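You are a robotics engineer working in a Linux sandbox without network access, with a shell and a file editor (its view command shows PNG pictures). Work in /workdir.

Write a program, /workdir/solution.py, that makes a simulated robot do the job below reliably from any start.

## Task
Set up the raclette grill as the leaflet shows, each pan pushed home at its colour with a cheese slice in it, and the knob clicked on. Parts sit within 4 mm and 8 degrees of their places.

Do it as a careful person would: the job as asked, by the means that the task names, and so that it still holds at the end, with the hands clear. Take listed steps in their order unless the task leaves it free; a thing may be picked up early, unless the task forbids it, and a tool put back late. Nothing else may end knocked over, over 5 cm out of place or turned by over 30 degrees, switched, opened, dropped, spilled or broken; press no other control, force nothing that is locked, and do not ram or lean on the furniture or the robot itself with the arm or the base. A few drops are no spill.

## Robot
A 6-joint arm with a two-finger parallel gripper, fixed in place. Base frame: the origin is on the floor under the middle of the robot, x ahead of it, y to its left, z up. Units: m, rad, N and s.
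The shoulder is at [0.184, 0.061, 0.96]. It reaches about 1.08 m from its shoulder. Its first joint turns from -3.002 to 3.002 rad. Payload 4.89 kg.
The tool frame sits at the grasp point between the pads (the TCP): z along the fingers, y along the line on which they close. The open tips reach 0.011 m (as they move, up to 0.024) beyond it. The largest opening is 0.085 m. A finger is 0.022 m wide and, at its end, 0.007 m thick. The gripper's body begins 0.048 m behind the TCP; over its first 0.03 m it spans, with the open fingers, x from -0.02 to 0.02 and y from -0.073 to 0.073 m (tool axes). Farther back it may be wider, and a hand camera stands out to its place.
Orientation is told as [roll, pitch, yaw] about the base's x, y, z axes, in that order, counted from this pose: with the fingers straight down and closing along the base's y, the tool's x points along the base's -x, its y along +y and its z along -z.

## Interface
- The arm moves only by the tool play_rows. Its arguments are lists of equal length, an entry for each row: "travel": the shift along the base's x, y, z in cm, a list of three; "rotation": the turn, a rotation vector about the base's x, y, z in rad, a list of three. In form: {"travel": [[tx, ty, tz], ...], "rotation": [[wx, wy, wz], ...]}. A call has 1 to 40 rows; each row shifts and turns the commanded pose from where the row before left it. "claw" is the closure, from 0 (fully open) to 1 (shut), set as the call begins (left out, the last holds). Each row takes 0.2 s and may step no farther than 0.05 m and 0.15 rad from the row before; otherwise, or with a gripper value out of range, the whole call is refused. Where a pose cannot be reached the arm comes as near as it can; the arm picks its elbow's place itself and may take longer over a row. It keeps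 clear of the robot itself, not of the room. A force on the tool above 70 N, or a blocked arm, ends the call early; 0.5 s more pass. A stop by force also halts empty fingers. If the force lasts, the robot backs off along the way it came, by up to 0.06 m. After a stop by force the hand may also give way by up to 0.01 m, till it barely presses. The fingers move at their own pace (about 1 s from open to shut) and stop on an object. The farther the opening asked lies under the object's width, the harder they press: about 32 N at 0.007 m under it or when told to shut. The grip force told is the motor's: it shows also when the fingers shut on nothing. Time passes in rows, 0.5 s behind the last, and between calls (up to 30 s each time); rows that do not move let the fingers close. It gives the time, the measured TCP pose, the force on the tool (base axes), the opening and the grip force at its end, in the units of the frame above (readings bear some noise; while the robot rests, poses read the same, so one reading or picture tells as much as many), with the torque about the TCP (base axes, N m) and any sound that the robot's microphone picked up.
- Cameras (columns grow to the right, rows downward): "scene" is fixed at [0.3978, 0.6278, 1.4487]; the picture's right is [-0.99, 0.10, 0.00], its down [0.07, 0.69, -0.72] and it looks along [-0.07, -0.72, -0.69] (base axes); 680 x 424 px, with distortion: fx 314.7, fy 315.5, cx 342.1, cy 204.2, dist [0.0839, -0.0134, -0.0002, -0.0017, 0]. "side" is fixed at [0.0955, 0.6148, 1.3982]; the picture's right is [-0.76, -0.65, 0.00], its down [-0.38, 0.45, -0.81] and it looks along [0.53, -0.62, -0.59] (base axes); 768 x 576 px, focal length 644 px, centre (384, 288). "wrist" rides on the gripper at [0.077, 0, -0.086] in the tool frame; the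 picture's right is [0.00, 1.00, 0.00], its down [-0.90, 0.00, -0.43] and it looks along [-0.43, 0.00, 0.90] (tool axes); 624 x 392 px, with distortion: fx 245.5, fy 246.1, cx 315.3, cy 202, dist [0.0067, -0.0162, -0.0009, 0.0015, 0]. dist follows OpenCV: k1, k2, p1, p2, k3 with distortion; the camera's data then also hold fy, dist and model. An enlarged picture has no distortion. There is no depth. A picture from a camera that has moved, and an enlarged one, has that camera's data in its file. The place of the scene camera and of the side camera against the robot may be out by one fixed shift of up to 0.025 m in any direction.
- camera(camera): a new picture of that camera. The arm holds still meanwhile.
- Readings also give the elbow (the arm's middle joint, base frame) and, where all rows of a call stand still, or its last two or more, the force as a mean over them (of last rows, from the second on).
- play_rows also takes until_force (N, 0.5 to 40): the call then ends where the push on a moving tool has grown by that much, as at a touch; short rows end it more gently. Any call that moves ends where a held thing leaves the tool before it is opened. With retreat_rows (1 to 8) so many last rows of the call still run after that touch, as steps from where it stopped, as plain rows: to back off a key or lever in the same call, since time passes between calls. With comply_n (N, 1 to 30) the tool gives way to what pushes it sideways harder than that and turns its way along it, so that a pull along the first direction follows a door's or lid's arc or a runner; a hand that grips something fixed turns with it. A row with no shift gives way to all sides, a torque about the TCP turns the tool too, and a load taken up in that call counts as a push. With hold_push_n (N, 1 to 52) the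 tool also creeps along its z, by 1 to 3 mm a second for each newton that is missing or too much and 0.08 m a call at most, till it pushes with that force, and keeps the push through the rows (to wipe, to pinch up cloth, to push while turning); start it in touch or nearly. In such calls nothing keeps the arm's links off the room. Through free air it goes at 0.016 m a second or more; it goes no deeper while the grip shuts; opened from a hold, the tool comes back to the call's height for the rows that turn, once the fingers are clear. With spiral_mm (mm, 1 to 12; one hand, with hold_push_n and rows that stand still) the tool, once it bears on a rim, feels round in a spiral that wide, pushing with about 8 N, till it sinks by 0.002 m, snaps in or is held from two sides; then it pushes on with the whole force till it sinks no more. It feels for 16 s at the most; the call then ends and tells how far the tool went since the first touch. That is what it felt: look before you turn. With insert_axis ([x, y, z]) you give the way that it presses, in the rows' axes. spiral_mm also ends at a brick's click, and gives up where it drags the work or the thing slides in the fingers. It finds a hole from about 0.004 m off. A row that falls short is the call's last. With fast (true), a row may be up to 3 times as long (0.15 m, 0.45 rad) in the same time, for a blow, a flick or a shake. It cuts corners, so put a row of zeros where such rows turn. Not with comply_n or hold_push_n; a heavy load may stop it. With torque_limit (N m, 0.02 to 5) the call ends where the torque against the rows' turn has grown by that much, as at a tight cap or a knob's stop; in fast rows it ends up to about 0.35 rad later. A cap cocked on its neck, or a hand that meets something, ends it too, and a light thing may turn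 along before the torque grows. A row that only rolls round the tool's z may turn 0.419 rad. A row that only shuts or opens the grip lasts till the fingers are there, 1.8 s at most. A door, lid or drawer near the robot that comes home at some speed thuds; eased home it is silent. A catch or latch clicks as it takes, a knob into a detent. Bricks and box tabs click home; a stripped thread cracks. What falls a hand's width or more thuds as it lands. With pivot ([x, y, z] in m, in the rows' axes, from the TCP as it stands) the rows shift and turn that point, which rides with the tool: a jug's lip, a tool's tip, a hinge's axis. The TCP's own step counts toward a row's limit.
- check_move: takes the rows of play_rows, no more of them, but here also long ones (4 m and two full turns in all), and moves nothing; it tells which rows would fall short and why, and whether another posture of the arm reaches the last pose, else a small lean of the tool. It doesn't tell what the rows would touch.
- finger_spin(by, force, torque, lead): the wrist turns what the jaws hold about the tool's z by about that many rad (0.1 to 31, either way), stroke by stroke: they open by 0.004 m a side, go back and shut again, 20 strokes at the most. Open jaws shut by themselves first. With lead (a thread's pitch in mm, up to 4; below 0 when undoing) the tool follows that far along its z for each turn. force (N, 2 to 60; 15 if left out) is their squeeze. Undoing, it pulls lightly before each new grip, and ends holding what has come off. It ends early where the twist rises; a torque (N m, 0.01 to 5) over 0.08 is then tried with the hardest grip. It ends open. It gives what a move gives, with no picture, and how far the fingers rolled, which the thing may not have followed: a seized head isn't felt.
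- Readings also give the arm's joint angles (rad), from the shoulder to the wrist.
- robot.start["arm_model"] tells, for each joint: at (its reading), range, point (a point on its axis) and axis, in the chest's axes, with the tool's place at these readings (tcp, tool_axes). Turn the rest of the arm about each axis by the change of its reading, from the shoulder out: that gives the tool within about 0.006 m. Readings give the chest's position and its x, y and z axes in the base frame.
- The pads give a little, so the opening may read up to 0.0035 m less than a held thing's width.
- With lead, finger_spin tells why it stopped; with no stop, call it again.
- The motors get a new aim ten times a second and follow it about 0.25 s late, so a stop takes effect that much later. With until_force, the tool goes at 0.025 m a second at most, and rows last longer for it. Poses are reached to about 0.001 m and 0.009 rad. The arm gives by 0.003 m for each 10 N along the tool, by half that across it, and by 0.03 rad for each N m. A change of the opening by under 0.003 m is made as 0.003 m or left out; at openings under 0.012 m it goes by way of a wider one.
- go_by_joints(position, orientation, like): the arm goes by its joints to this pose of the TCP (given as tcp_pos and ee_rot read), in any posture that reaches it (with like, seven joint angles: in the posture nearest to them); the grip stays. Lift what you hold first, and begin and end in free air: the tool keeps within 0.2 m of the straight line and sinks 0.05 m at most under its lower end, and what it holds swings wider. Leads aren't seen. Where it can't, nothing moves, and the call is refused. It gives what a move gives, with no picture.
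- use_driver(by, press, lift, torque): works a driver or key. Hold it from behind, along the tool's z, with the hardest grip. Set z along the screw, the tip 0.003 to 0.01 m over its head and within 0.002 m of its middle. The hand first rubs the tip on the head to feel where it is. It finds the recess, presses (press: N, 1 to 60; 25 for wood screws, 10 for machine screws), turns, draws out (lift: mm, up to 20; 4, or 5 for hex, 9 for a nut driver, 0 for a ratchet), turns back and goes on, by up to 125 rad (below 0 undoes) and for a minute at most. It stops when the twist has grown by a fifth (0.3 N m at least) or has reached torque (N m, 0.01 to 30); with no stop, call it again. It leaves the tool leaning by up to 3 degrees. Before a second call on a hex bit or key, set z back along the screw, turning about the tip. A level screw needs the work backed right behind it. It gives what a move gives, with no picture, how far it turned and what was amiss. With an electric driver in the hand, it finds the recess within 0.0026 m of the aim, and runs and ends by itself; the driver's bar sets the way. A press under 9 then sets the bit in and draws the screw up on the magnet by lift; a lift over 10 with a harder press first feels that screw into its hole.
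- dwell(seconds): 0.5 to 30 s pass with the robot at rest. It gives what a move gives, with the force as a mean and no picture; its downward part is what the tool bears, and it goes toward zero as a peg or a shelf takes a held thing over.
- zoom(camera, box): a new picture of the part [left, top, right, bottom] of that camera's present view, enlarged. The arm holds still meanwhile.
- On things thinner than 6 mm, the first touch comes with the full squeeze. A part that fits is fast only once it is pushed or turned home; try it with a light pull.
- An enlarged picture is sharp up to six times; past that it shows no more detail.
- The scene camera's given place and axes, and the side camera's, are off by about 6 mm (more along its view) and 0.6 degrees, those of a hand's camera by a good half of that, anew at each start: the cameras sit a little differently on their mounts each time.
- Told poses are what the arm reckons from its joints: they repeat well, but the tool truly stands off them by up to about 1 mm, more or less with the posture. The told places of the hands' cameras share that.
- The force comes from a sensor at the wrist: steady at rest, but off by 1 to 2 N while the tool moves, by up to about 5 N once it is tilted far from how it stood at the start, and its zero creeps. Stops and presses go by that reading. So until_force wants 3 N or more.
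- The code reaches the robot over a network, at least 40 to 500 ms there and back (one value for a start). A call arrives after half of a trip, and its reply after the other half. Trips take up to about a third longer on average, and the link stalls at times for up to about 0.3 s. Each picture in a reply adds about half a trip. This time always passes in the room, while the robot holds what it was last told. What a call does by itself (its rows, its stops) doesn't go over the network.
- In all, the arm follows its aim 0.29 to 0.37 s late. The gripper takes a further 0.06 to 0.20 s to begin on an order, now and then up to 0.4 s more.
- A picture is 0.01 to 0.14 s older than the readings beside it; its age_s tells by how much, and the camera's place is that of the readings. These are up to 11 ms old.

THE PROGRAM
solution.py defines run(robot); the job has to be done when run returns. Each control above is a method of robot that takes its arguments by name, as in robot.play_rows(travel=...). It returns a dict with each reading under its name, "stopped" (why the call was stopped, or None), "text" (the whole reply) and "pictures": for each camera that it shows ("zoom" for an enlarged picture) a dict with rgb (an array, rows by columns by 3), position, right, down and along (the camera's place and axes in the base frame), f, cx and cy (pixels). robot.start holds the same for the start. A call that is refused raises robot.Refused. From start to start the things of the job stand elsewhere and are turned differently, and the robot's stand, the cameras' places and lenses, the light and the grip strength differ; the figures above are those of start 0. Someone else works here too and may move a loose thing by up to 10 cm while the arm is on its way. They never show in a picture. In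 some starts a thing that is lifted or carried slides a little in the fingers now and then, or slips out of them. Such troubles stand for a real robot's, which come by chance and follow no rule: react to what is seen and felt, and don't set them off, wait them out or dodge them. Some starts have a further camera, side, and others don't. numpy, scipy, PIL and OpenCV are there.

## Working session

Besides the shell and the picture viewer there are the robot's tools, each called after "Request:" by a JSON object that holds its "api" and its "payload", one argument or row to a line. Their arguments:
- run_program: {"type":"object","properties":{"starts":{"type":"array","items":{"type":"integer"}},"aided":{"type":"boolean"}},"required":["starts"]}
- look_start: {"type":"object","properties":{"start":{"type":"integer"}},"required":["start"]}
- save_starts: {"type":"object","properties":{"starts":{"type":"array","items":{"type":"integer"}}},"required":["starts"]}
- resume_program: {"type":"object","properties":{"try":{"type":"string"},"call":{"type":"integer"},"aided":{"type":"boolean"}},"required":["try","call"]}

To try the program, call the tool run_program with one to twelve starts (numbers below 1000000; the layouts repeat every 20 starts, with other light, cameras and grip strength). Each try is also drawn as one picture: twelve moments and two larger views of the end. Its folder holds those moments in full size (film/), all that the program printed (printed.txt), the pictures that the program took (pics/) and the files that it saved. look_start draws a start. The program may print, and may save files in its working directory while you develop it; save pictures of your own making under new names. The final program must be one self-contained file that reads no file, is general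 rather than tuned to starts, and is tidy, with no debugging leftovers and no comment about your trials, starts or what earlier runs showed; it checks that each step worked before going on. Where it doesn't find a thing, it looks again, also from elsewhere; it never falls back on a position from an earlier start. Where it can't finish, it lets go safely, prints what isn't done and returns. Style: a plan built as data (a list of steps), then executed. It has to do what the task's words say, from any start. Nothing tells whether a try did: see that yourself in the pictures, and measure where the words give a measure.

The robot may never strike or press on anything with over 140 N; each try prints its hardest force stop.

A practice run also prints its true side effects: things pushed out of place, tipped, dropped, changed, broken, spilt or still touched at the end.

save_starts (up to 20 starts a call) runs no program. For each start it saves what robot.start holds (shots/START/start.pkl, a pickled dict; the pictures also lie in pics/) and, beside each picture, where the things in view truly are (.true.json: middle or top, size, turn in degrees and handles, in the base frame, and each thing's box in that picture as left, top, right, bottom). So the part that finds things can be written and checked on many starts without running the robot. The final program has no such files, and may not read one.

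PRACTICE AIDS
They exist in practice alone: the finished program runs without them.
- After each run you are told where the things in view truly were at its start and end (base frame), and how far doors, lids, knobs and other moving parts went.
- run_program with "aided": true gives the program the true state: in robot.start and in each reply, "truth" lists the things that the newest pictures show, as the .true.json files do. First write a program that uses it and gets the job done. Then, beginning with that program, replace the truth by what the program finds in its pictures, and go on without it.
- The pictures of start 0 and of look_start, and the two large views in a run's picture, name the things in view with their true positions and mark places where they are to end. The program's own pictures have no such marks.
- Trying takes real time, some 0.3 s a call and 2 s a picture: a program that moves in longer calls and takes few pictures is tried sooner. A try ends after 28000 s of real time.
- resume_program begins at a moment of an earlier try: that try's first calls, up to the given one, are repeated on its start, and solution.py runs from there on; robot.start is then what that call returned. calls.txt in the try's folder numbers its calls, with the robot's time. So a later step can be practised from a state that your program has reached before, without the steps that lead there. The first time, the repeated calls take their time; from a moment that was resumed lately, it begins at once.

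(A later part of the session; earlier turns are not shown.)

```bash
cd /workdir; grep -v '^$' runs/017_start0/printed.txt | cut -c1-175 | head -120
```

```text
    fit survey grill v[2, 3, 4] sup 0.73 d [ 0.  0. -0.] [ 0.  0. -0.] err [-1.  -0.5  0.4] yaw 0.5 tilt 0.0/0
mount [1.  1.2 1.5] [-0.4 -0.2 -0. ] grill [596.   -9.5 740.4] -88.5 trays [(array([596., 308., 740.]), np.float64(0.1)), (array([ 599., -333.,  740.]), np.float64(0.3))]
  stock red pan [479. 273. 755.] 0 err [ 0.4 -1.7  0.5] yaw 0.1 tilt 0.0/0
  stock yellow pan [558. 274. 755.] 0 err [ 0.5 -1.4  0.4] yaw -0.2 tilt 0.0/0
  stock green pan [638. 274. 755.] 0 err [ 0.7 -1.1  0.5] yaw -0.3 tilt 0.0/0
  stock blue pan [717. 274. 755.] 0 err [ 0.6 -0.7  0.4] yaw -0.3 tilt 0.0/0
  stock pancake plate [ 511. -301.  761.] -90 err [-0.3 -1.3  0.6] yaw 0.2 tilt 0.0/0
  stock ribbed plate [ 647. -300.  760.] -90 err [-0.8 -0.1  0.3] yaw 0.1 tilt 0.0/0
  stock cheese slice [563. 396. 771.] 90 err [-0.3 -0.7  0.4] yaw 0.4 tilt 90.0/90
  stock cheese slice [702. 397. 771.] 90 err [-0.5 -0.3  0.3] yaw 0.3 tilt 90.0/90
  stock cheese slice [633. 396. 771.] 90 err [-0.3 -0.6  0.4] yaw 0.4 tilt 90.0/90
  stock cheese slice [493. 396. 771.] 90 err [-0.3 -1.2  0.5] yaw 0.2 tilt 90.0/90
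  stock scraper [ 549. -424.  802.] 90 err [-1.1 -0.5  0.4] yaw 0.3 tilt 0.0/1
  stock scraper [ 493. -424.  802.] 90 err [-0.8 -0.8  0.4] yaw 0.2 tilt 0.0/1
  stock scraper [ 605. -423.  802.] 90 err [-1.4 -0.2  0.3] yaw 0.3 tilt 0.0/1
  stock scraper [ 664. -425.  802.] 44 err [ 2.  -1.6  0.4] yaw 44.3 tilt 0.0/1
  stock knob [ 723. -421.  756.] 0 err [ 0.4 -1.1  0.4] yaw 0.1 tilt 0.0/0
[49s] lay a slice in the blue pan try 1
    choose 0 pick [692. 397. 801.   0.   0. -30.] put [736. 309. 788.  -0.   0.  35.] 16
    fit fetch slice v[9] sup 0.91 d [ 0.  -0.3 -0. ] [-0. -0.  0.] err [-0.5 -0.6  0.3] yaw 0.4 tilt 90.0/90
    move 5/8N free short [ 0.3 -0.1 -0.1] F [-1.2, 0.6, -1.0] op 47.6 g 0.7
      ! 101s stopped stopped in row 13: the held thing left the tool; the commanded pose is now the measured on [735.3 311.2 823.9]
To lay a slice in the blue pan: stopped in row 13: the held thing left the tool; the commanded pose is now the measured one.
    fit in_hand slice v[10] sup 0.83 d [-2.1  0.   2.6] [-0.  -1.3 -0. ] err [-0.1 -0.7 -1.6] yaw 0.6 tilt 27.8/30
    UNDONE [-18.3  87.   20.4] [-0.6 89.8  0.7]
[114s] lay a slice in the blue pan try 2
    fit study slice v[11, 12] sup 0.92 d [-0.4 -0.6  0.3] [-0.   0.   0.6] err [-0.4  0.1  0.1] yaw 1.1 tilt 90.2/90
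    choose 0 pick [692. 396. 800.   1.   0. -30.] put [736. 309. 788.  -0.   0.  35.] 16
    fit fetch slice v[13] sup 0.92 d [-0.1  0.3 -0. ] [-0.  -0.  -0.1] err [-0.4  0.4  0.1] yaw 1.0 tilt 90.2/90
    move 5/8N free short [-0.2  0.  -0.5] F [-1.1, 1.0, -1.0] op 47.6 g 1.1
    fit put blue v[14] sup 0.85 d [-0.1 -0.3  0. ] [-0.   0.   0.2] err [ 0.6 -1.1  0.5] yaw -0.1 tilt 0.0/0
    fit in_hand slice v[15] sup 0.79 d [-0.9  0.   1. ] [ 0.   1.7 -0.3] err [ 0.1  0.3 -0.3] yaw -0.1 tilt 23.2/25
    fit study blue v[16, 17] sup 0.80 d [-0.3  0.3  0.1] [-0.  -0.   0.2] err [ 0.2 -0.8  0.6] yaw 0.0 tilt 0.0/0
    fit study slice v[16, 17] sup 0.72 d [ 0.9 -0.3 -0.1] [-1.2 -0.3 -0.3] err [-0.8 -0.8  0.5] yaw -0.2 tilt 1.2/0
    DONE [ 1.  -0.4 -0.1] [-1.2 -0.3 -0.3]
[172s] push the blue pan home try 1
To push the blue pan home: there is no way to grip the blue pan.
    UNDONE [-383.9  163.8  -13.8] [-0.  -0.  88.5]
[174s] push the blue pan home try 2
    fit study blue v[18, 19] sup 0.77 d [-0.  -0.1 -0. ] [-0. -0. -0.] err [ 0.2 -0.9  0.6] yaw 0.0 tilt 0.0/0
    fit study slice v[18, 19] sup 0.75 d [-0.3  0.1  0.6] [-0.3 -0.5 -0.1] err [-1.1 -0.8  1. ] yaw -0.3 tilt 1.7/0
To push the blue pan home: there is no way to grip the blue pan.
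    UNDONE [-383.7  163.7  -13.8] [-0.  -0.  88.5]
[189s] push the blue pan home try 3
    fit study blue v[20, 21] sup 0.76 d [-0.  0. -0.] [-0. -0. -0.] err [ 0.2 -0.9  0.5] yaw -0.0 tilt 0.0/0
    fit study slice v[20, 21] sup 0.76 d [-0.1 -0.1  0.2] [ 0.1 -0.   0.1] err [-1.2 -1.   1.2] yaw -0.2 tilt 1.6/0
To push the blue pan home: there is no way to grip the blue pan.
    UNDONE [-383.7  163.7  -13.8] [-0.  -0.  88.5]
[205s] push the blue pan home try 4
    fit study blue v[22, 23] sup 0.78 d [ 0.1 -0.   0. ] [-0. -0. -0.] err [ 0.3 -0.9  0.6] yaw -0.0 tilt 0.0/0
    fit study slice v[22, 23] sup 0.75 d [ 0.1  0.2 -0.2] [-0.6 -0.  -0.1] err [-1.1 -0.8  1.1] yaw -0.3 tilt 2.2/0
To push the blue pan home: there is no way to grip the blue pan.
    UNDONE [-383.7  163.8  -13.8] [-0.  -0.  88.4]
[220s] push the blue pan home try 5
    fit study blue v[24, 25] sup 0.79 d [ 0.2  0.2 -0.3] [ 0. -0. -0.] err [ 0.4 -0.8  0.3] yaw -0.0 tilt 0.0/0
    fit study slice v[24, 25] sup 0.76 d [-0.1 -0.1  0.1] [ 0.3 -0.1  0. ] err [-1.  -0.7  0.9] yaw -0.3 tilt 1.9/0
To push the blue pan home: there is no way to grip the blue pan.
    UNDONE [-383.9  163.9  -14. ] [ 0.  -0.  88.4]
[235s] push the blue pan home try 6
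    fit study blue v[26, 27] sup 0.77 d [-0.1 -0.1  0. ] [ 0. -0.  0.] err [ 0.3 -0.9  0.3] yaw 0.0 tilt 0.0/0
    fit study slice v[26, 27] sup 0.75 d [0.1 0.1 0. ] [-0.2 -0.  -0.1] err [-1.1 -0.7  1. ] yaw -0.3 tilt 2.1/0
To push the blue pan home: there is no way to grip the blue pan.
    UNDONE [-383.8  163.8  -14. ] [ 0.  -0.  88.5]
[251s] lay a slice in the green pan try 1
    choose 0 pick [622. 396. 801.   0.  -0. -30.] put [657. 309. 788.  -0.   0.  35.] 16
    fit fetch slice v[28] sup 0.91 d [-0.1  0.4 -0.1] [-0. -0.  0.] err [-0.4 -0.2  0.3] yaw 0.4 tilt 90.0/90
    move 5/8N free short [ 0.2  0.1 -0.5] F [-1.5, 0.8, -1.7] op 47.6 g 0.8
    fit put green v[29] sup 0.87 d [-0.2  0.1  0. ] [-0.   0.   0.2] err [ 0.5 -1.   0.5] yaw -0.0 tilt 0.0/0
    fit in_hand slice v[30] sup 0.82 d [-2.1  0.   2.6] [-0.  -0.6 -0.2] err [ 0.3 -0.2 -1.9] yaw 0.2 tilt 25.5/28
    fit study green v[31, 32] sup 0.71 d [-0.3  0.2  0.1] [-0.  -0.   0.1] err [ 0.2 -0.8  0.6] yaw 0.0 tilt 0.0/0
    fit study slice v[31, 32] sup 0.74 d [ 1.8 -0.9  0.1] [-1.3 -0.6  0.2] err [-1.  -0.4  0.6] yaw 0.2 tilt 1.4/0
    DONE [ 1.8 -1.   0.1] [-1.3 -0.6  0.2]
[296s] push the green pan home try 1
    choose 0 pick [637. 225. 775.  90.  -0.  14.] put [512. -46. 789.   2.  -0.  14.] 16
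    fit fetch green v[33] sup 0.89 d [-0.4 -0.2 -0. ] [-0.  -0.   0.2] err [-0.2 -1.   0.6] yaw 0.2 tilt 0.0/0
    move 5/8N free short [-0.5 -0.1 -0.5] F [-0.4, 0.1, -1.8] op 16.0 g 31.6
    fit put grill v[34] sup 0.86 d [0. 0. 0.] [-0.  0.  0.] err [-1.  -0.5  0.4] yaw 0.5 tilt 0.0/0
    fit in_hand green v[35] sup 0.61 d [-0.8 -0.  -0.5] [-0.  -0.2  0. ] err [-0.2  0.4  0.4] yaw -0.4 tilt 0.1/0
    move 1.5/3N TOUCH short [ 0.4 -0.7  8. ] F [0.4, -0.9, 0.4] op 16.0 g 32.1
    move 5/8N free short [-0.4  0.2  0.1] F [0.6, 0.3, -0.1] op 16.0 g 31.7
    fit put grill v[36] sup 0.86 d [0. 0. 0.] [-0.  0.  0.] err [-1.  -0.5  0.4] yaw 0.5 tilt 0.0/0
    fit in_hand green v[37] sup 0.62 d [-0.1 -0.   0.1] [-0.   0.1  0. ] err [ 0.1 -0.1  1.1] yaw -0.3 tilt 0.3/0
    move 1.5/3N TOUCH short [ 0.5 -0.9  7.6] F [0.5, 0.2, 0.0] op 16.0 g 32.1
    move 5/8N free short [-1.4  0.2  0.5] F [1.2, 0.0, -0.4] op 16.0 g 32.0
    fit put grill v[38] sup 0.86 d [0. 0. 0.] [-0.  0.  0.] err [-1.  -0.5  0.4] yaw 0.5 tilt 0.0/0
    fit in_hand green v[39] sup 0.62 d [-0.  -0.   0.2] [-0.   0.1  0. ] err [-0.   0.8  0.5] yaw -0.3 tilt 0.2/0
    move 1.5/3N TOUCH short [ 0.5 -1.   7.8] F [0.8, 0.1, 0.9] op 16.0 g 31.9
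    move 5/8N free short [-1.5  0.2 -0.3] F [1.4, -0.6, -0.7] op 16.0 g 31.3
    fit put grill v[40] sup 0.86 d [0. 0. 0.] [-0.  0.  0.] err [-1.  -0.5  0.4] yaw 0.5 tilt 0.0/0
    fit in_hand green v[41] sup 0.62 d [-0.  -0.   0.1] [-0.   0.1  0. ] err [ 0.2 -0.3  0.7] yaw -0.3 tilt 0.3/0
    move 1/4N free short [ 0.7  0.3 -0.1] F [0.6, -0.1, 0.1] op 16.0 g 31.5
    fit study grill v[42, 43] sup 0.82 d [-0.1 -0.1 -0. ] [-0. -0. -0.] err [-1.1 -0.6  0.3] yaw 0.5 tilt 0.0/0
    fit study green v[42, 43] sup 0.65 d [ 1.7  0.6 -0.2] [-0.1 -0.   0.4] err [ 0.6 -0.4  0.2] yaw -0.1 tilt 0.1/0
    fit study slice v[42, 43] sup 0.67 d [-0.5 -0.1  0.3] [-0.1 -0.2 -0.4] err [ 0.5 -0.2  0.6] yaw -0.3 tilt 1.3/0
    DONE [-0.5  1.8 -0.2] [ 0.  -0.1  0.4]
[407s] lay a slice in the yellow pan try 1
    choose 0 pick [552. 396. 801.   0.  -0. -30.] put [578. 309. 788.  -0.   0.  35.] 16
    fit fetch slice v[44] sup 0.89 d [-0.3  0.5 -0.1] [-0. -0. -0.] err [-0.6 -0.1  0.3] yaw 0.4 tilt 90.0/90
    move 5/8N free short [ 0.   0.1 -0.1] F [-0.7, 0.1, -2.0] op 47.6 g 0.9
    fit put yellow v[45] sup 0.85 d [-0.1  0.1 -0. ] [0.  0.  0.1] err [ 0.4 -1.3  0.4] yaw -0.1 tilt 0.0/0
    fit in_hand slice v[46] sup 0.75 d [-0.8  0.1  1. ] [ 0.   1.4 -0.3] err [ 0.2 -0.1 -0.4] yaw 0.2 tilt 23.6/25
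    fit study yellow v[47, 48] sup 0.64 d [-0.6  0.1  0.1] [-0.  -0.   0.1] err [-0.1 -1.1  0.5] yaw -0.0 tilt 0.0/0
    fit study slice v[47, 48] sup 0.78 d [ 0.3 -1.4 -0.2] [-1.8 -0.4  0.4] err [-0.8 -0.2  0.3] yaw 0.3 tilt 1.9/0
    DONE [ 0.4 -1.5 -0.2] [-1.8 -0.4  0.4]
[453s] push the yellow pan home try 1
    choose 0 pick [558. 225. 775.  90.  -0.  14.] put [510.  23. 789.   2.  -0.  14.] 16
    fit fetch yellow v[49] sup 0.85 d [-0.2  0.3  0. ] [-0.  -0.   0.3] err [-0.3 -0.8  0.5] yaw 0.2 tilt 0.0/0
    move 5/8N free short [-0.3 -0.5 -0.1] F [0.0, -0.8, -0.9] op 16.0 g 31.7
    fit put grill v[50] sup 0.86 d [0. 0. 0.] [ 0.  0. -0.] err [-1.1 -0.6  0.3] yaw 0.5 tilt 0.0/0
    FAIL in_hand yellow v[51] sup 0.52(max 0.54) d [0. 0. 0.] [ 0. -0. -0.] err [-1.1  0.5  0.2] yaw 0.4 tilt 0.1/0
To push the yellow pan home: the yellow pan is not in the fingers as it should be.
    FAIL in_hand yellow v[52] sup 0.53(max 0.53) d [0. 0. 0.] [-0. -0.  0.] err [-1.1  0.5  0.2] yaw 0.4 tilt 0.1/0
    move 2/4N TOUCH short [ 1.  -0.3 -0.2] F [-0.9, -1.1, 0.4] op 16.0 g 32.2
    UNDONE [-250.     6.4  -13.8] [ 0.2  0.2 88.6]
[495s] push the yellow pan home try 2
    fit study yellow v[53, 54] sup 0.62 d [-0.4  0.6 -0.1] [-0. -0.  0.] err [-0.6 -0.4  0.4] yaw 0.2 tilt 0.3/0
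    fit study slice v[53, 54] sup 0.81 d [-0.  -0.3  0.5] [-0.2 -0.3 -0.4] err [-0.4  0.2  0.9] yaw 0.1 tilt 1.9/0
    choose 0 pick [559. 225. 775.  90.  -0.  14.] put [510.  23. 789.   2.  -0.  14.] 16
    fit fetch yellow v[55] sup 0.84 d [-0.2 -0.6  0. ] [-0.  -0.   0.1] err [-0.8 -1.   0.4] yaw 0.3 tilt 0.3/0
    move 5/8N free short [-0.2 -0.3 -0.2] F [-0.1, -0.7, -0.7] op 16.0 g 31.6
```

```bash
cd /workdir; ls -l --time-style=full-iso runs/017_start0/v001.pk runs/017_start0/v100.pk runs/017_start0/fits.pk runs/017_start6/v001.pk runs/017_start6/fits.pk runs/016_start0/film.png| cut -c30-; nproc; grep -v '^$' runs/017_start0/printed.txt | cut -c1-150 | tail -n +121 | awk '/yellow pan home try [3-6]/{skip=1} /red pan try 1/{skip=0} !skip' | grep -v "fit put grill.*0.86" | head -130; tail -3020 runs/017_start0/printed.txt | grep -v '^$' | tail -8
```

```text
894 1970-01-01 00:00:00.000000000 +0000 runs/016_start0/film.png
334 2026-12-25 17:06:25.375782241 +0000 runs/017_start0/fits.pk
862 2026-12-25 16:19:47.166744617 +0000 runs/017_start0/v001.pk
940 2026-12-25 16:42:33.745798946 +0000 runs/017_start0/v100.pk
688 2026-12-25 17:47:33.715671390 +0000 runs/017_start6/fits.pk
848 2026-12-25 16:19:37.668948094 +0000 runs/017_start6/v001.pk
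2
    FAIL in_hand yellow v[57] sup 0.42(max 0.49) d [0. 0. 0.] [ 0. -0. -0.] err [-1.2 -0.   1.1] yaw -0.3 tilt 0.2/1
To push the yellow pan home: the yellow pan is not in the fingers as it should be.
    FAIL in_hand yellow v[58] sup 0.41(max 0.49) d [0. 0. 0.] [ 0.  0. -0.] err [-1.2 -0.   1.1] yaw -0.3 tilt 0.2/1
    UNDONE [-249.7    4.4  -13.4] [ 0.1  0.5 89. ]
[787s] lay a slice in the red pan try 1
    choose 0 pick [482. 396. 801.   0.  -0. -30.] put [498. 309. 788.   0.  -0.  35.] 16
    fit fetch slice v[83] sup 0.89 d [-0.2  1.  -0.1] [-0.  -0.   0.1] err [-0.5 -0.2  0.4] yaw 0.4 tilt 90.0/90
    move 5/8N free short [ 0.1  0.5 -0.4] F [-0.4, 0.3, -0.8] op 46.9 g 0.8
    fit put red v[84] sup 0.77 d [ 0.1  0.4 -0. ] [ 0.  -0.   0.1] err [ 0.4 -1.3  0.5] yaw 0.2 tilt 0.0/0
    fit in_hand slice v[85] sup 0.67 d [-0.3  0.2  0.5] [-0.2  0.7 -0.1] err [-0.5 -0.1 -0.1] yaw -0.2 tilt 24.2/25
    fit study red v[86, 87] sup 0.67 d [-0.4  0.1  0.2] [-0. -0. -0.] err [ 0.  -1.2  0.6] yaw 0.1 tilt 0.0/0
    fit study slice v[86, 87] sup 0.79 d [-1.2 -1.3  0.1] [-1.6 -0.6 -0.6] err [-1.2 -0.1  0.7] yaw 0.5 tilt 1.7/0
    DONE [-1.1 -1.4  0.1] [-1.6 -0.6 -0.6]
[834s] push the red pan home try 1
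    choose 0 pick [479. 225. 775.  90.  -0.  14.] put [508.  92. 789.   2.  -0.  14.] 16
    fit fetch red v[88] sup 0.86 d [-0.5  0.2 -0. ] [-0.  -0.   0.1] err [-0.5 -1.   0.6] yaw 0.2 tilt 0.0/0
    move 5/8N free short [-0.6  0.3 -0.5] F [0.4, -1.4, -1.3] op 16.0 g 31.5
    fit in_hand red v[90] sup 0.63 d [-1.1  0.  -0.3] [-0.   0.1  0. ] err [ 0.1 -0.3 -0. ] yaw 0.5 tilt 0.1/0
    move 1.5/3N TOUCH short [0.4 0.2 0.3] F [1.2, -0.8, 0.2] op 16.0 g 31.6
    move 1/4N free short [ 0.1 -0.1  0.2] F [0.8, -0.1, 0.8] op 16.0 g 32.5
    fit study grill v[91, 92] sup 0.66 d [ 0.2  0.6 -0. ] [-0.  -0.  -0.1] err [-0.8  0.   0.3] yaw 0.4 tilt 0.0/0
    fit study red v[91, 92] sup 0.70 d [ 0.3 -0.9  0.1] [ 0.8 -0.2  1.1] err [-0.  -0.3  0.4] yaw 0.4 tilt 0.8/0
    fit study slice v[91, 92] sup 0.75 d [-0.5 -1.6  0.1] [ 0.1 -0.4 -0.4] err [-0.6 -0.2  0.7] yaw 0.5 tilt 1.0/0
    DONE [0.8 0.3 0.1] [0.2 0.8 1.1]
[888s] set the ribbed plate on try 1
    choose 0 pick [ 692. -300.  782.  -90.    0.    0.] put [639.  61. 850. -89.   0.  -0.] 16
    fit fetch ribbed v[93] sup 0.58 d [ 0.7 -1.   0.3] [-0.   0.   0.2] err [-0.  -1.1  0.6] yaw 0.3 tilt 0.0/0
    move 5/8N free short [ 0.4  0.1 -0.3] F [0.3, -0.1, -3.1] op 11.9 g 31.2
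    fit put grill v[94] sup 0.90 d [ 0.1 -0.8  0.1] [0.  0.  0.1] err [-0.7 -0.8  0.4] yaw 0.5 tilt 0.0/0
    fit in_hand ribbed v[95] sup 0.47 d [ 1.1  0.2 -0.8] [-0.2  1.8  0.9] err [ 0.3 -0.8  1.4] yaw -0.5 tilt 1.6/0
    move 1/4N TOUCH short [-0.1 -0.4  6.4] F [0.6, -0.9, -1.6] op 11.9 g 32.1
    move 5/8N free short [0.4 0.1 0.5] F [0.6, 0.0, -3.0] op 11.9 g 31.5
    fit put grill v[96] sup 0.92 d [ 0.1 -0.1  0.1] [0. 0. 0.] err [-0.6 -0.9  0.5] yaw 0.5 tilt 0.0/0
    fit in_hand ribbed v[97] sup 0.47 d [-0.4 -0.  -0.5] [ 0.1  0.  -0.4] err [ 0.1 -0.3  2.2] yaw -0.4 tilt 0.2/1
    move 1/4N TOUCH short [-0.4  0.5  5.2] F [0.9, -0.4, -1.3] op 11.9 g 31.7
    move 5/8N free short [ 0.3 -0.3 -0.2] F [0.1, -0.3, -3.4] op 11.9 g 32.1
    fit put grill v[98] sup 0.92 d [0.2 0.2 0.1] [ 0.  0. -0.] err [-0.4 -0.7  0.5] yaw 0.5 tilt 0.0/0
    fit in_hand ribbed v[99] sup 0.50 d [-0.1  0.1 -0.1] [-0.   0.4 -0.2] err [ 0.5 -0.4  1.6] yaw -0.4 tilt 0.7/0
    move 1/4N TOUCH short [-0.2 -0.3  7. ] F [0.6, -0.6, -2.1] op 11.9 g 31.4
    move 5/8N free short [-0.1  0.5 -0.1] F [1.5, 0.0, -2.6] op 11.9 g 31.8
    fit put grill v[100] sup 0.92 d [ 0.1 -0.1  0.1] [0. 0. 0.] err [-0.3 -0.8  0.6] yaw 0.5 tilt 0.0/0
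    fit in_hand ribbed v[101] sup 0.48->0.53#1 d [ 4.   0.3 -0.9] [-0.3  0.6  0.5] err [0.3 3.3 2.9] yaw -1.0 tilt 0.9/1
    move 1/4N TOUCH short [0.2 0.  7.3] F [0.8, -0.7, -1.9] op 11.9 g 31.5
    move 5/8N free short [ 0.1 -0.3  0.1] F [0.6, -0.3, -2.7] op 11.9 g 31.8
    fit put grill v[102] sup 0.91 d [-0.   0.2  0.1] [0. 0. 0.] err [-0.3 -0.6  0.7] yaw 0.5 tilt 0.0/0
    fit in_hand ribbed v[103] sup 0.47 d [ 0.5  0.4 -0.6] [-0.1  0.7  0.6] err [0.6 4.2 3.2] yaw -1.1 tilt 0.8/1
    move 1/4N TOUCH short [-0.1 -0.3  7.9] F [-0.3, -0.7, -1.3] op 11.9 g 32.2
    move 5/8N free short [-0.1  0.5 -0.3] F [0.9, -0.1, -2.8] op 11.9 g 31.8
    fit put grill v[104] sup 0.90 d [0.1 0.  0.1] [ 0.  0. -0.] err [-0.2 -0.6  0.7] yaw 0.5 tilt 0.0/0
    FAIL in_hand ribbed v[105] sup 0.29(max 0.42) d [0. 0. 0.] [0. 0. 0.] err [1.3 4.4 3.6] yaw -1.5 tilt 0.5/1
To set the ribbed plate on: the ribbed plate is not in the fingers as it should be.
    FAIL in_hand ribbed v[106] sup 0.45(max 0.45) d [0. 0. 0.] [0. 0. 0.] err [1.3 3.4 3.5] yaw -1.5 tilt 0.5/1
    move 2/4N TOUCH short [-0.6 -0.6  3.7] F [0.3, 0.0, -2.2] op 11.9 g 31.9
    UNDONE [362.   43.  -64.3] [-0.   0.6 -1.3]
[1000s] set the ribbed plate on try 2
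    fit study ribbed v[107, 108] sup 0.53 d [-0.4 -4.6 -2.2] [0.  0.  1.7] err [-0.1  0.   2.2] yaw -0.1 tilt 0.6/0
    choose 0 pick [ 692. -305.  784.  -88.   -0.    1.] put [640.  61. 850. -88.  -0.   0.] 16
    fit fetch ribbed v[109] sup 0.62 d [ 0.1 -0.8 -0.2] [ 0.  -0.  -0.1] err [ 0.1 -0.8  2. ] yaw -0.2 tilt 0.6/0
    move 5/8N free short [ 0.1  0.4 -0.3] F [0.2, 0.1, -2.5] op 11.9 g 31.5
    fit put grill v[110] sup 0.92 d [ 0.  -0.1  0.1] [0. 0. 0.] err [-0.2 -0.6  0.8] yaw 0.5 tilt 0.0/0
    fit in_hand ribbed v[111] sup 0.44->0.45#2 d [1.  0.1 0.8] [-0.3  1.4  1.1] err [ 0.8 -0.5  1.2] yaw -0.9 tilt 1.6/0
    move 1/4N TOUCH short [0.4 0.1 5.1] F [0.5, -0.5, -1.3] op 11.9 g 32.3
    move 5/8N free short [-0.4  0.1 -0.1] F [0.7, -0.6, -2.4] op 11.9 g 31.8
    fit put grill v[112] sup 0.92 d [0.1 0.1 0. ] [ 0.  0. -0.] err [-0.1 -0.6  0.8] yaw 0.5 tilt 0.0/0
    fit in_hand ribbed v[113] sup 0.41->0.50#1 d [ 2.8  0.3 -1.4] [-0.1  0.7  0.1] err [0.4 2.4 2.3] yaw -0.8 tilt 0.9/1
    move 1/4N TOUCH short [ 0.4 -0.3  7.3] F [0.8, -0.7, -1.7] op 11.9 g 31.7
    move 5/8N free short [-0.1 -0.6 -0.4] F [1.3, -0.7, -2.4] op 11.9 g 31.5
    fit put grill v[114] sup 0.90 d [-0.  0.  0.] [ 0. -0.  0.] err [-0.1 -0.5  0.8] yaw 0.5 tilt 0.0/0
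    fit in_hand ribbed v[115] sup 0.45->0.45#2 d [-3.3  0.2 -0.1] [-0.1  0.5 -0. ] err [ 1.1 -0.9  2.7] yaw -1.2 tilt 0.5/2
    move 1/4N TOUCH short [ 0.4 -0.   7.3] F [0.6, -0.6, -1.2] op 11.9 g 31.6
    move 5/8N free short [ 0.1  0.2 -0.4] F [0.4, -0.5, -3.1] op 11.9 g 31.8
    fit put grill v[116] sup 0.92 d [-0.1 -0.   0. ] [ 0. -0.  0.] err [-0.2 -0.6  0.8] yaw 0.5 tilt 0.0/0
    fit in_hand ribbed v[117] sup 0.45->0.50#1 d [ 3.8  0.3 -0.9] [-0.2  0.3  0.3] err [1.  3.  3.5] yaw -1.0 tilt 0.4/2
    move 1/4N TOUCH short [ 0.6 -0.6  8.2] F [0.4, -0.5, -1.6] op 11.9 g 31.8
    move 5/8N free short [ 0.  -0.  -0.1] F [1.1, -1.0, -2.5] op 11.9 g 31.9
    fit put grill v[118] sup 0.91 d [-0.   0.1  0.1] [ 0.  0. -0.] err [-0.2 -0.5  0.9] yaw 0.5 tilt 0.0/0
    FAIL in_hand ribbed v[119] sup 0.35(max 0.41) d [0. 0. 0.] [0. 0. 0.] err [0.6 3.1 4.2] yaw -1.5 tilt 0.2/2
To set the ribbed plate on: the ribbed plate is not in the fingers as it should be.
    FAIL in_hand ribbed v[120] sup 0.35(max 0.42) d [0. 0. 0.] [0. 0. 0.] err [0.6 3.1 4.2] yaw -1.5 tilt 0.2/2
    move 2/4N TOUCH short [-0.3  1.1  3.1] F [0.5, -0.8, -1.4] op 11.9 g 31.8
    UNDONE [366.4  42.1 -63.5] [-0.2  0.7  0.5]
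[1111s] set the ribbed plate on try 3
    fit study ribbed v[121, 122] sup 0.47->0.55#5 d [ 0.1 -4.5 -4.6] [-0.9 -0.1  1.7] err [-0.2 -0.3  0.7] yaw -0.3 tilt 0.2/0
    choose 0 pick [ 692. -307.  782.  -86.   -0.   -0.] put [640.  61. 850. -89.  -0.   0.] 16
    fit fetch ribbed v[123] sup 0.60 d [-0.3 -0.2  0.1] [0.  0.  0.1] err [-0.4 -0.5  0.8] yaw -0.2 tilt 0.2/0
    move 5/8N free short [-1.   0.2 -0.6] F [0.6, -0.5, -2.2] op 11.9 g 32.1
    fit put grill v[124] sup 0.91 d [ 0.  -0.2  0. ] [ 0. -0.  0.] err [-0.1 -0.6  0.9] yaw 0.5 tilt 0.0/0
    fit in_hand ribbed v[125] sup 0.47 d [ 0.9  0.2 -0.7] [-0.2  1.7  1. ] err [ 0.5 -0.7  2. ] yaw -0.7 tilt 1.6/0
    move 1/4N TOUCH short [ 0.2 -0.2  6.4] F [1.0, -0.4, -1.5] op 11.9 g 31.6
    move 5/8N free short [-0.3 -0.1  0. ] F [1.3, -0.7, -2.7] op 11.9 g 32.1
    fit put grill v[126] sup 0.92 d [ 0. -0. -0.] [-0. -0. -0.] err [-0.1 -0.7  0.9] yaw 0.5 tilt 0.0/0
    fit in_hand ribbed v[127] sup 0.44->0.50#1 d [ 3.4  0.4 -1.4] [-0.2  0.7  0.4] err [0.4 3.3 3.1] yaw -0.9 tilt 0.9/1
    move 1/4N TOUCH short [0.4 0.4 7.3] F [0.4, -0.8, -1.9] op 11.9 g 31.9
    move 5/8N free short [-0.3 -0.4 -0.2] F [0.1, -0.6, -3.2] op 11.9 g 32.0
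    fit put grill v[128] sup 0.90 d [ 0. -0.  0.] [ 0. -0.  0.] err [-0.1 -0.7  0.9] yaw 0.5 tilt 0.0/0
    FAIL in_hand ribbed v[129] sup 0.31(max 0.42) d [0. 0. 0.] [ 0. -0. -0.] err [0.4 3.4 2.9] yaw -1.8 tilt 0.5/1
To set the ribbed plate on: the ribbed plate is not in the fingers as it should be.
    FAIL in_hand ribbed v[130] sup 0.33(max 0.41) d [0. 0. 0.] [ 0. -0. -0.] err [0.4 3.4 2.9] yaw -1.8 tilt 0.5/1
    move 2/4N TOUCH short [0.  0.3 4.3] F [0.3, -0.9, -2.4] op 11.9 g 31.4
    UNDONE [370.7  41.5 -63.4] [-0.5  0.   2.4]
[1196s] set the ribbed plate on try 4
    fit study ribbed v[131, 132] sup 0.54 d [ 0.1 -4.2 -2.7] [0.  0.  1.9] err [-0.4 -0.4  2.7] yaw 0.8 tilt 0.5/0
    choose 0 pick [ 692. -310.  784.  -84.   -0.    0.] put [640.  60. 850. -88.  -0.   0.] 16
    fit fetch ribbed v[133] sup 0.62 d [ 0.4 -0.1 -0.4] [ 0.  -0.  -0.1] err [-0.  -0.5  2.2] yaw 0.7 tilt 0.5/0
    move 5/8N free short [ 0.5  0.3 -0.4] F [0.9, -1.0, -3.0] op 11.9 g 31.8
    fit put grill v[134] sup 0.93 d [ 0.   0.1 -0. ] [-0. -0.  0.] err [-0.1 -0.6  0.9] yaw 0.5 tilt 0.0/0
    fit in_hand ribbed v[135] sup 0.47 d [-0.1  0.1  1.3] [-0.3  0.9  0.3] err [ 0.5 -0.3  1.2] yaw 0.1 tilt 0.9/0
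    move 1/4N TOUCH short [0.4 0.4 3.9] F [0.0, -0.7, -2.1] op 11.9 g 32.1
    move 5/8N free short [0.  0.4 0.4] F [0.7, -0.7, -3.4] op 11.9 g 32.1
    fit put grill v[136] sup 0.91 d [ 0.1 -0.  -0. ] [-0. -0. -0.] err [ 0.1 -0.7  0.9] yaw 0.5 tilt 0.0/0
    fit in_hand ribbed v[137] sup 0.46->0.50#1 d [ 3.3  0.4 -1.5] [-0.2  0.3  0.8] err [0.9 2.8 2. ] yaw -1.4 tilt 0.5/1
    move 1/4N TOUCH short [0.1 0.3 6.7] F [0.8, 0.4, -1.6] op 11.9 g 31.4
    move 5/8N free short [-0.4 -0.5  0. ] F [0.9, -0.4, -2.9] op 11.9 g 31.7
    fit put grill v[138] sup 0.91 d [-0.1  0.1  0. ] [ 0. -0. -0.] err [-0.1 -0.6  0.9] yaw 0.5 tilt 0.0/0
    fit in_hand ribbed v[139] sup 0.39->0.49#2 d [-3.4  0.1 -0.7] [ 0.1 -0.  -0.5] err [ 0.9 -0.5  2.5] yaw -0.9 tilt 0.3/2
    move 1/4N TOUCH short [0.4 0.4 5.4] F [0.8, -1.0, -2.5] op 11.9 g 31.9
    move 5/8N free short [0.5 0.8 0.4] F [0.9, -0.7, -2.4] op 11.9 g 31.5
    fit put grill v[140] sup 0.93 d [-0.1 -0.  -0. ] [-0. -0.  0.] err [-0.1 -0.6  0.9] yaw 0.5 tilt 0.0/0
    fit in_hand ribbed v[141] sup 0.45->0.50#1 d [ 3.3  0.3 -0.2] [-0.3 -0.1  0.5] err [1.1 3.3 2.8] yaw -1.1 tilt 0.4/2
    move 1/4N TOUCH short [ 0.3 -0.2  7.1] F [0.1, -1.0, -2.2] op 11.9 g 32.1
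    move 5/8N free short [ 0.  -0.1 -0.5] F [0.6, -1.3, -2.9] op 11.9 g 32.7
    fit put grill v[142] sup 0.91 d [-0.   0.1  0. ] [ 0.  0. -0.] err [-0.2 -0.5  1. ] yaw 0.5 tilt 0.0/0
    FAIL in_hand ribbed v[143] sup 0.38(max 0.41) d [0. 0. 0.] [-0. -0.  0.] err [1.3 3.1 2.8] yaw -1.6 tilt 0.5/1
To set the ribbed plate on: the ribbed plate is not in the fingers as it should be.
    fit in_hand ribbed v[144] sup 0.39->0.45#2 d [-3.4  0.2 -0.7] [-0.   0.1 -0.3] err [ 1.6 -0.2  3.6] yaw -1.3 tilt 0.4/1
    move 2/4N TOUCH short [0.5 0.2 2.9] F [0.5, -0.3, -2.8] op 11.9 g 31.6
    UNDONE [375.3  42.3 -63.5] [-0.7  0.2  4.6]
[1307s] set the ribbed plate on try 5
    fit study ribbed v[145, 146] sup 0.56 d [-1.3 -0.1 -2.7] [0.  0.  1.3] err [ 0.2 -0.7  2.7] yaw 0.4 tilt 0.8/0
    choose 0 pick [ 691. -309.  784.  -83.   -1.    0.] put [640.  61. 850. -88.  -0.   0.] 16
    fit study scraper v[236, 237] sup 0.42 d [0.2 0.1 0.1] [-0.   0.  -0.1] err [ 0.7 -0.1  3. ] yaw -0.5 tilt 87.1/89
To stand scraper 4 in its slot: there is no way to grip the scraper.
    UNDONE [  75.9 -667.6  -36.9] [-86.2  13.1   5.5]
Not done: push the blue pan home.
Not done: push the yellow pan home.
Not done: set the ribbed plate on.
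Not done: stand scraper 4 in its slot.
end 2139.8 cpu 160.176193775 
```

```bash
cd /workdir; grep -v '^$' runs/017_start0/printed.txt | cut -c1-150 | awk '/pancake plate on try 1/{p=1} /scraper 4 in its slot try 2/{p=0} p' | grep -v choose| head -75; awk '$2>168 && $2<176' runs/017_start0/calls.txt | tr '\n' ';'
```

```text
[1505s] set the pancake plate on try 1
    fit fetch pancake v[169] sup 0.81 d [ 0.1 -0.1  0.1] [0.  0.  0.1] err [-0.2 -1.4  0.7] yaw 0.3 tilt 0.0/0
    move 5/8N free short [0.  0.5 0. ] F [0.8, -0.1, -2.9] op 11.9 g 32.2
    fit put grill v[170] sup 0.84 d [-0.   0.2 -0. ] [0. 0. 0.] err [-0.  -0.5  1. ] yaw 0.5 tilt 0.0/0
    fit in_hand pancake v[171] sup 0.65 d [ 0.8 -0.  -0.8] [ 0.1  0.5 -0. ] err [ 0.4 -0.3  1. ] yaw -0.4 tilt 0.7/0
    move 1/4N TOUCH short [-0.1 -0.6  2.2] F [0.6, -0.8, -1.7] op 11.9 g 32.4
    fit study grill v[172, 173] sup 0.67 d [-0.7  0.3 -0.1] [ 0.   0.  -0.3] err [-0.8 -0.3  0.9] yaw 0.2 tilt 0.0/0
    fit study pancake v[172, 173] sup 0.45->0.54#2 d [-0.6 -1.8  1.6] [ 2.1 -2.1  1. ] err [-1.9 -1.   2.4] yaw 1.3 tilt 3.0/0
    UNDONE [ 1.3 -0.1  1.6] [2.2 2.  1. ]
[1553s] set the pancake plate on try 2
    fit fetch pancake v[174] sup 0.35->0.45#3 d [1.4 0.2 0.1] [-0.   0.   2.1] err [-0.5 -0.9  2.5] yaw 3.3 tilt 3.0/0
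    FAIL fetch pancake v[175] sup 0.33(max 0.44) d [0. 0. 0.] [ 0. -0. -0.] err [-0.5 -0.9  2.5] yaw 3.3 tilt 3.0/0
To set the pancake plate on: the pancake plate is not where it was.
    UNDONE [1.1 1.2 1.7] [2.1 2.1 3.1]
[1570s] set the pancake plate on try 3
    fit study grill v[176, 177] sup 0.67 d [-0.4 -0.  -0.1] [0.  0.  0.1] err [-1.1 -0.3  0.7] yaw 0.3 tilt 0.1/0
    fit study pancake v[176, 177] sup 0.43->0.46#3 d [0.5 0.2 0.3] [-0.4  0.2 -1.7] err [-0.3 -0.7  2.7] yaw 1.7 tilt 2.6/0
    fit fetch pancake v[178] sup 0.44->0.46#1 d [3.  0.1 0.1] [-0.   0.  -0.9] err [ 2.7 -0.6  2.7] yaw 0.8 tilt 2.6/0
    fit fetch pancake v[179] sup 0.44->0.45#3 d [ 0.  -0.2  0.1] [-0.   0.  -0.1] err [ 2.7 -0.7  2.8] yaw 0.7 tilt 2.6/0
    move 5/8N free short [2.3 0.9 0.2] F [0.6, 0.0, -2.7] op 11.9 g 32.1
    fit put grill v[180] sup 0.82 d [-0.   0.1 -0. ] [0. 0. 0.] err [-1.1 -0.2  0.7] yaw 0.3 tilt 0.1/0
    fit in_hand pancake v[181] sup 0.64 d [0.6 0.1 2.2] [-0.  -1.   0.1] err [-0.1 -0.5  2.4] yaw 0.0 tilt 1.3/2
    move 1/4N TOUCH short [0.6 0.4 3.5] F [0.5, -0.8, -2.3] op 11.9 g 31.4
    move 5/8N free short [ 0.  -0.4 -0.6] F [0.0, -0.1, -3.1] op 11.9 g 31.9
    fit put grill v[182] sup 0.86 d [-0.  0. -0.] [ 0. -0. -0.] err [-1.1 -0.2  0.7] yaw 0.3 tilt 0.1/0
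    fit in_hand pancake v[183] sup 0.65 d [-0.  -0.   0.6] [ 0.1 -0.3 -0.2] err [ 0.7 -0.3  1.9] yaw -0.1 tilt 0.4/1
    move 1/4N TOUCH short [-0.4 -0.1  5. ] F [0.8, -0.6, -2.4] op 11.9 g 31.8
    move 5/8N free short [-0.1  0.2 -0.2] F [-0.2, -0.6, -2.8] op 11.9 g 31.6
    fit put grill v[184] sup 0.85 d [-0.   0.2 -0. ] [0. 0. 0.] err [-1.1  0.   0.7] yaw 0.3 tilt 0.1/0
    fit in_hand pancake v[185] sup 0.64 d [-0.  -0.  -0.1] [0.2 0.2 0. ] err [-0.  -0.8  1.9] yaw 0.5 tilt 0.2/0
    move 1/4N TOUCH short [ 0.4 -0.   2.6] F [0.9, -1.1, -2.1] op 11.9 g 31.6
    fit study grill v[186, 187] sup 0.68 d [-0.2 -0.5 -0.1] [0.  0.  0.2] err [-1.4 -0.5  0.6] yaw 0.5 tilt 0.1/0
    fit study pancake v[186, 187] sup 0.38->0.51#2 d [-0.1 -1.1  2.4] [ 1.8 -1.1 -0.2] err [-0.7 -0.5  3. ] yaw 0.4 tilt 2.2/0
    DONE [0.6 0.1 2.4] [ 1.2  1.8 -0.2]
[1662s] click the knob on try 1
    fit fetch knob v[188] sup 0.51 d [-0.4  0.8  0. ] [ 0. -0. -0.] err [-0.  -0.3  0.4] yaw 0.1 tilt 0.0/0
    move 5/8N free short [-0.1  0.1  0.1] F [0.2, -0.4, -0.2] op 27.2 g 32.0
    fit put grill v[189] sup 0.65 d [-0.2  0.2 -0. ] [ 0.   0.  -0.1] err [-1.6 -0.2  0.6] yaw 0.4 tilt 0.1/0
    fit in_hand knob v[190] sup 0.68 d [ 1.7 -0.1 -1.2] [ 0.  2. -0.] err [-1.6  0.1  2. ] yaw 0.2 tilt 1.8/0
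    move 1.5/6N TOUCH short [-0.  -0.   4.1] F [1.2, -0.4, 0.0] op 27.2 g 31.7
    move 5/8N free short [-0.4 -0.1 -0.1] F [-0.1, 0.2, -0.4] op 27.2 g 31.4
    fit put grill v[191] sup 0.65 d [ 0.1 -0.   0. ] [ 0. -0.  0.] err [-1.5 -0.2  0.6] yaw 0.4 tilt 0.1/0
    fit in_hand knob v[192] sup 0.63 d [ 0.3 -0.  -0.3] [ 0.   0.7 -0. ] err [-2.3  0.2  2.5] yaw 0.6 tilt 1.1/1
    move 1.5/6N TOUCH short [-0.6  0.1  4. ] F [0.3, -0.4, -0.1] op 27.2 g 32.0
    move 5/8N free short [ 0.1  0.1 -0.5] F [0.5, -0.4, -1.5] op 27.2 g 31.9
    fit put grill v[193] sup 0.66 d [-0.1 -0.1  0. ] [ 0.  0. -0.] err [-1.6 -0.4  0.6] yaw 0.4 tilt 0.1/0
    fit in_hand knob v[194] sup 0.63 d [ 0.1  0.  -0.1] [0.  0.5 0. ] err [-2.7 -0.3  2.1] yaw 0.1 tilt 0.6/1
    move 1.5/6N TOUCH short [0.  0.2 5. ] F [0.0, -0.4, 0.1] op 27.2 g 31.3
    move 5/8N free short [-0.1  0.3  0.3] F [0.4, -0.3, -0.4] op 27.2 g 30.9
    fit put grill v[195] sup 0.67 d [-0.  -0.1  0. ] [ 0. -0. -0.] err [-1.6 -0.5  0.6] yaw 0.4 tilt 0.1/0
    fit in_hand knob v[196] sup 0.63 d [-0.  0. -0.] [-0.   0.4  0. ] err [-2.6 -0.5  2.6] yaw 0.1 tilt 0.5/1
    move 1.5/6N TOUCH short [ 0.2 -0.2  4.9] F [-0.1, -0.4, -0.4] op 27.2 g 31.9
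    move 5/8N free short [ 0.4  0.8 -0.7] F [0.3, -0.2, -0.6] op 27.2 g 32.3
    fit put grill v[197] sup 0.65 d [-0.   0.1  0. ] [ 0.  0. -0.] err [-1.6 -0.3  0.6] yaw 0.4 tilt 0.1/0
    fit in_hand knob v[198] sup 0.64 d [ 0.  -0.   0.1] [ 0.   0.3 -0. ] err [-2.9  0.2  1.7] yaw 0.3 tilt 0.4/1
    move 1.5/6N TOUCH short [ 0.2 -0.1  5.1] F [0.4, 0.2, 0.1] op 27.2 g 32.0
    move 5/8N free short [-0.  -0.4  0.3] F [0.4, -0.4, -0.8] op 27.2 g 32.1
    fit put grill v[199] sup 0.69 d [-0.  -0.2  0. ] [ 0.  0. -0.] err [-1.7 -0.5  0.6] yaw 0.4 tilt 0.1/0
    fit in_hand knob v[200] sup 0.63 d [0. 0. 0.] [0.  0.3 0. ] err [-2.7 -0.   2.5] yaw -0.3 tilt 0.3/1
    move 1.5/6N free short [-0.3  0.2 -0.1] F [0.4, -0.1, -1.2] op 27.2 g 32.3
      ! 1759s heard: snap
    move 2/28N free short [-0.1  0.4  9.8] F [-4.6, 3.5, 23.1] op 27.2 g 31.8
    fit study grill v[201, 202] sup 0.70 d [0.5 1.1 0.1] [ 0.  -0.   0.2] err [-1.2  0.6  0.8] yaw 0.5 tilt 0.1/0
    fit study knob v[201, 202] sup 0.65 d [ 0.2 -0.9 -0.7] [-0.1  0.2  0.2] err [ 0.3 -0.7 -0.1] yaw 0.7 tilt 0.2/0
    DONE [ 1.   0.1 -0.7] [-0.2 -0.1  0.2]
[1776s] stand scraper 1 in its slot try 1
    fit fetch scraper v[203] sup 0.48 d [-0.   0.3 -0. ] [ 0. -0. -0.] err [-0.8 -0.6  0.4] yaw 0.2 tilt 0.0/1
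    move 5/8N free short [0.  0.2 0. ] F [0.7, -0.5, -0.9] op 6.8 g 31.3
    fit put grill v[204] sup 0.83 d [ 0.5 -0.8  0.1] [ 0.   0.  -0.1] err [-0.7 -0.2  0.8] yaw 0.4 tilt 0.1/0
    fit in_hand scraper v[205] sup 0.36 d [ 0.3 -0.2  0.1] [ 0.2  0.2 -0. ] err [-0.1 -0.4  0.6] yaw 0.5 tilt 0.3/1
    move 1/4N free short [ 0.9 -0.8  0. ] F [-0.4, -0.6, 0.7] op 6.8 g 31.9
    fit study grill v[206, 207] sup 0.71 d [ 0.3 -0.4 -0.4] [-0.  -0.   0.1] err [-0.4 -0.6  0.5] yaw 0.6 tilt 0.0/0
    fit study scraper v[206, 207] sup 0.40 d [-0.4 -1.  -0.8] [ 1.1 -0.  -0.1] err [-0.5 -0.5 -0.2] yaw 0.5 tilt 1.2/2
    DONE [-0.4  0.1 -0.8] [ 1.1 -0.  -0.1]
[1831s] stand scraper 2 in its slot try 1
89 170.2 s play_rows;90 171.6 s dwell;91 171.8 s zoom;92 174.0 s play_rows;93 174.2 s check_move;
```

```bash
cd /workdir; grep -v '^$' runs/017_start6/printed.txt | cut -c1-150 | grep -E "^\[|^To|!|DONE|FAIL|MISS|candid" | head -70
```

```text
[52s] lay a slice in the blue pan try 1
    DONE [ 1.2  1.3 -0.4] [ 0.6 -0.7 -0.2]
[141s] push the blue pan home try 1
To push the blue pan home: there is no way to grip the blue pan.
    UNDONE [-382.2  181.8  -13.5] [ 0.  -0.  88.5]
[144s] push the blue pan home try 2
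To push the blue pan home: there is no way to grip the blue pan.
    UNDONE [-382.1  182.1  -13.8] [ 0.  -0.  88.6]
[162s] push the blue pan home try 3
To push the blue pan home: there is no way to grip the blue pan.
    UNDONE [-382.4  182.   -14. ] [ 0.  -0.  88.6]
[181s] push the blue pan home try 4
To push the blue pan home: there is no way to grip the blue pan.
    UNDONE [-382.4  182.   -14. ] [ 0.   0.  88.7]
[199s] push the blue pan home try 5
To push the blue pan home: there is no way to grip the blue pan.
    UNDONE [-382.2  182.1  -13.9] [ 0.   0.  88.6]
[218s] push the blue pan home try 6
To push the blue pan home: there is no way to grip the blue pan.
    UNDONE [-382.1  181.9  -14. ] [ 0.   0.  88.6]
[236s] lay a slice in the green pan try 1
To lay a slice in the green pan: there is no clear way.
    UNDONE [-1.9 87.1 21.3] [  0.2 -89.5   0.7]
[265s] lay a slice in the green pan try 2
    DONE [ 0.9  1.5 -0.6] [ 0.5 -0.7 -0.2]
[333s] push the green pan home try 1
    DONE [ 0.3  1.  -0.4] [ 0.2 -0.   0.4]
[393s] lay a slice in the yellow pan try 1
      ! 412s stopped stopped in row 1: the held thing left the tool; the commanded pose is now the measured one [653.6 446.9 799.5]
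    DONE [ 0.3 -0.1 -0.1] [-0.8 -0.6  1.3]
[446s] push the yellow pan home try 1
    FAIL in_hand yellow v[45] sup 0.40(max 0.49) d [0. 0. 0.] [-0. -0.  0.] err [-0.7 -0.1 -0. ] yaw 0.3 tilt 0.3/0
To push the yellow pan home: the yellow pan is not in the fingers as it should be.
    FAIL in_hand yellow v[46] sup 0.40(max 0.51) d [0. 0. 0.] [-0. -0.  0.] err [-0.7 -0.1 -0. ] yaw 0.3 tilt 0.3/0
    UNDONE [-247.3   23.9  -11. ] [ 0.6  0.8 88.7]
[493s] push the yellow pan home try 2
    FAIL in_hand yellow v[51] sup 0.54(max 0.54) d [0. 0. 0.] [ 0. -0. -0.] err [ 0.6 -0.1  0.7] yaw 0.1 tilt 0.1/1
To push the yellow pan home: the yellow pan is not in the fingers as it should be.
    FAIL in_hand yellow v[52] sup 0.52(max 0.52) d [0. 0. 0.] [ 0. -0. -0.] err [ 0.5 -0.1  0.7] yaw 0.1 tilt 0.1/1
    UNDONE [-247.9   24.6  -13.8] [ 0.4 -0.4 88.9]
[557s] push the yellow pan home try 3
    FAIL in_hand yellow v[57] sup 0.45(max 0.45) d [0. 0. 0.] [-0.  0.  0.] err [-0.5 -0.1 -0.3] yaw 0.0 tilt 0.1/1
To push the yellow pan home: the yellow pan is not in the fingers as it should be.
    FAIL in_hand yellow v[58] sup 0.48(max 0.48) d [0. 0. 0.] [-0. -0.  0.] err [-0.5 -0.1 -0.4] yaw 0.0 tilt 0.1/1
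    UNDONE [-247.1   24.8  -14. ] [ 0.7 -0.2 88.7]
[619s] push the yellow pan home try 4
    FAIL in_hand yellow v[63] sup 0.53(max 0.53) d [0. 0. 0.] [ 0.  0. -0.] err [-0.2 -0.5  4.5] yaw -0.0 tilt 0.1/5
To push the yellow pan home: the yellow pan is not in the fingers as it should be.
    FAIL in_hand yellow v[64] sup 0.52(max 0.52) d [0. 0. 0.] [ 0.  0. -0.] err [-0.2 -0.5  4.5] yaw -0.0 tilt 0.1/5
    UNDONE [-247.9   24.8   -7.7] [ 0.8  0.3 88.6]
[682s] push the yellow pan home try 5
    FAIL in_hand yellow v[69] sup 0.45(max 0.47) d [0. 0. 0.] [ 0.  0. -0.] err [-0.1  0.2  0.2] yaw 0.1 tilt 0.2/1
To push the yellow pan home: the yellow pan is not in the fingers as it should be.
    FAIL in_hand yellow v[70] sup 0.44(max 0.47) d [0. 0. 0.] [-0. -0.  0.] err [-0.1  0.2  0.2] yaw 0.1 tilt 0.2/1
    UNDONE [-247.2   25.3  -13.5] [ 0.8 -0.3 88.6]
[746s] push the yellow pan home try 6
      ! 787s stopped stopped in row 23: the held thing left the tool; the commanded pose is now the measured on [492.7 173.3 801.1]
To push the yellow pan home: stopped in row 23: the held thing left the tool; the commanded pose is now the measured one.
    UNDONE [-99.3 -96.   12.1] [0.1 0.4 0. ]
[791s] lay a slice in the red pan try 1
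    FAIL fetch slice v[74] sup 0.02(max 0.02) d [0. 0. 0.] [-0.  0. -0.] err [44.1 36.9  0.2] yaw -7.1 tilt 90.0/90
To lay a slice in the red pan: the cheese slice is not where it was.
    UNDONE [17.4 87.  21.2] [ -0. -90.  -0.]
[802s] lay a slice in the red pan try 2
    FAIL study slice v[75, 76] sup 0.01(max 0.03) d [0. 0. 0.] [-0.  0. -0.] err [44.1 36.9  0.2] yaw -7.1 tilt 90.0/90
    candidates cheese slice v[77, 78] [(np.float64(0.79), [547.0, 409.0, 771.0], 90), (np.float64(0.78), [547.0, 409.0, 771.0], 90), (np.float64(0.4),
    FAIL put red v[82] sup 0.34(max 0.34) d [0. 0. 0.] [0. 0. 0.] err [40.4 48.6  0.1] yaw 10.9 tilt 0.0/4
To lay a slice in the red pan: the red pan is not where it was.
    UNDONE [-33.5  49.   20.7] [-5.7 89.7  5.4]
[884s] lay a slice in the red pan try 3
```

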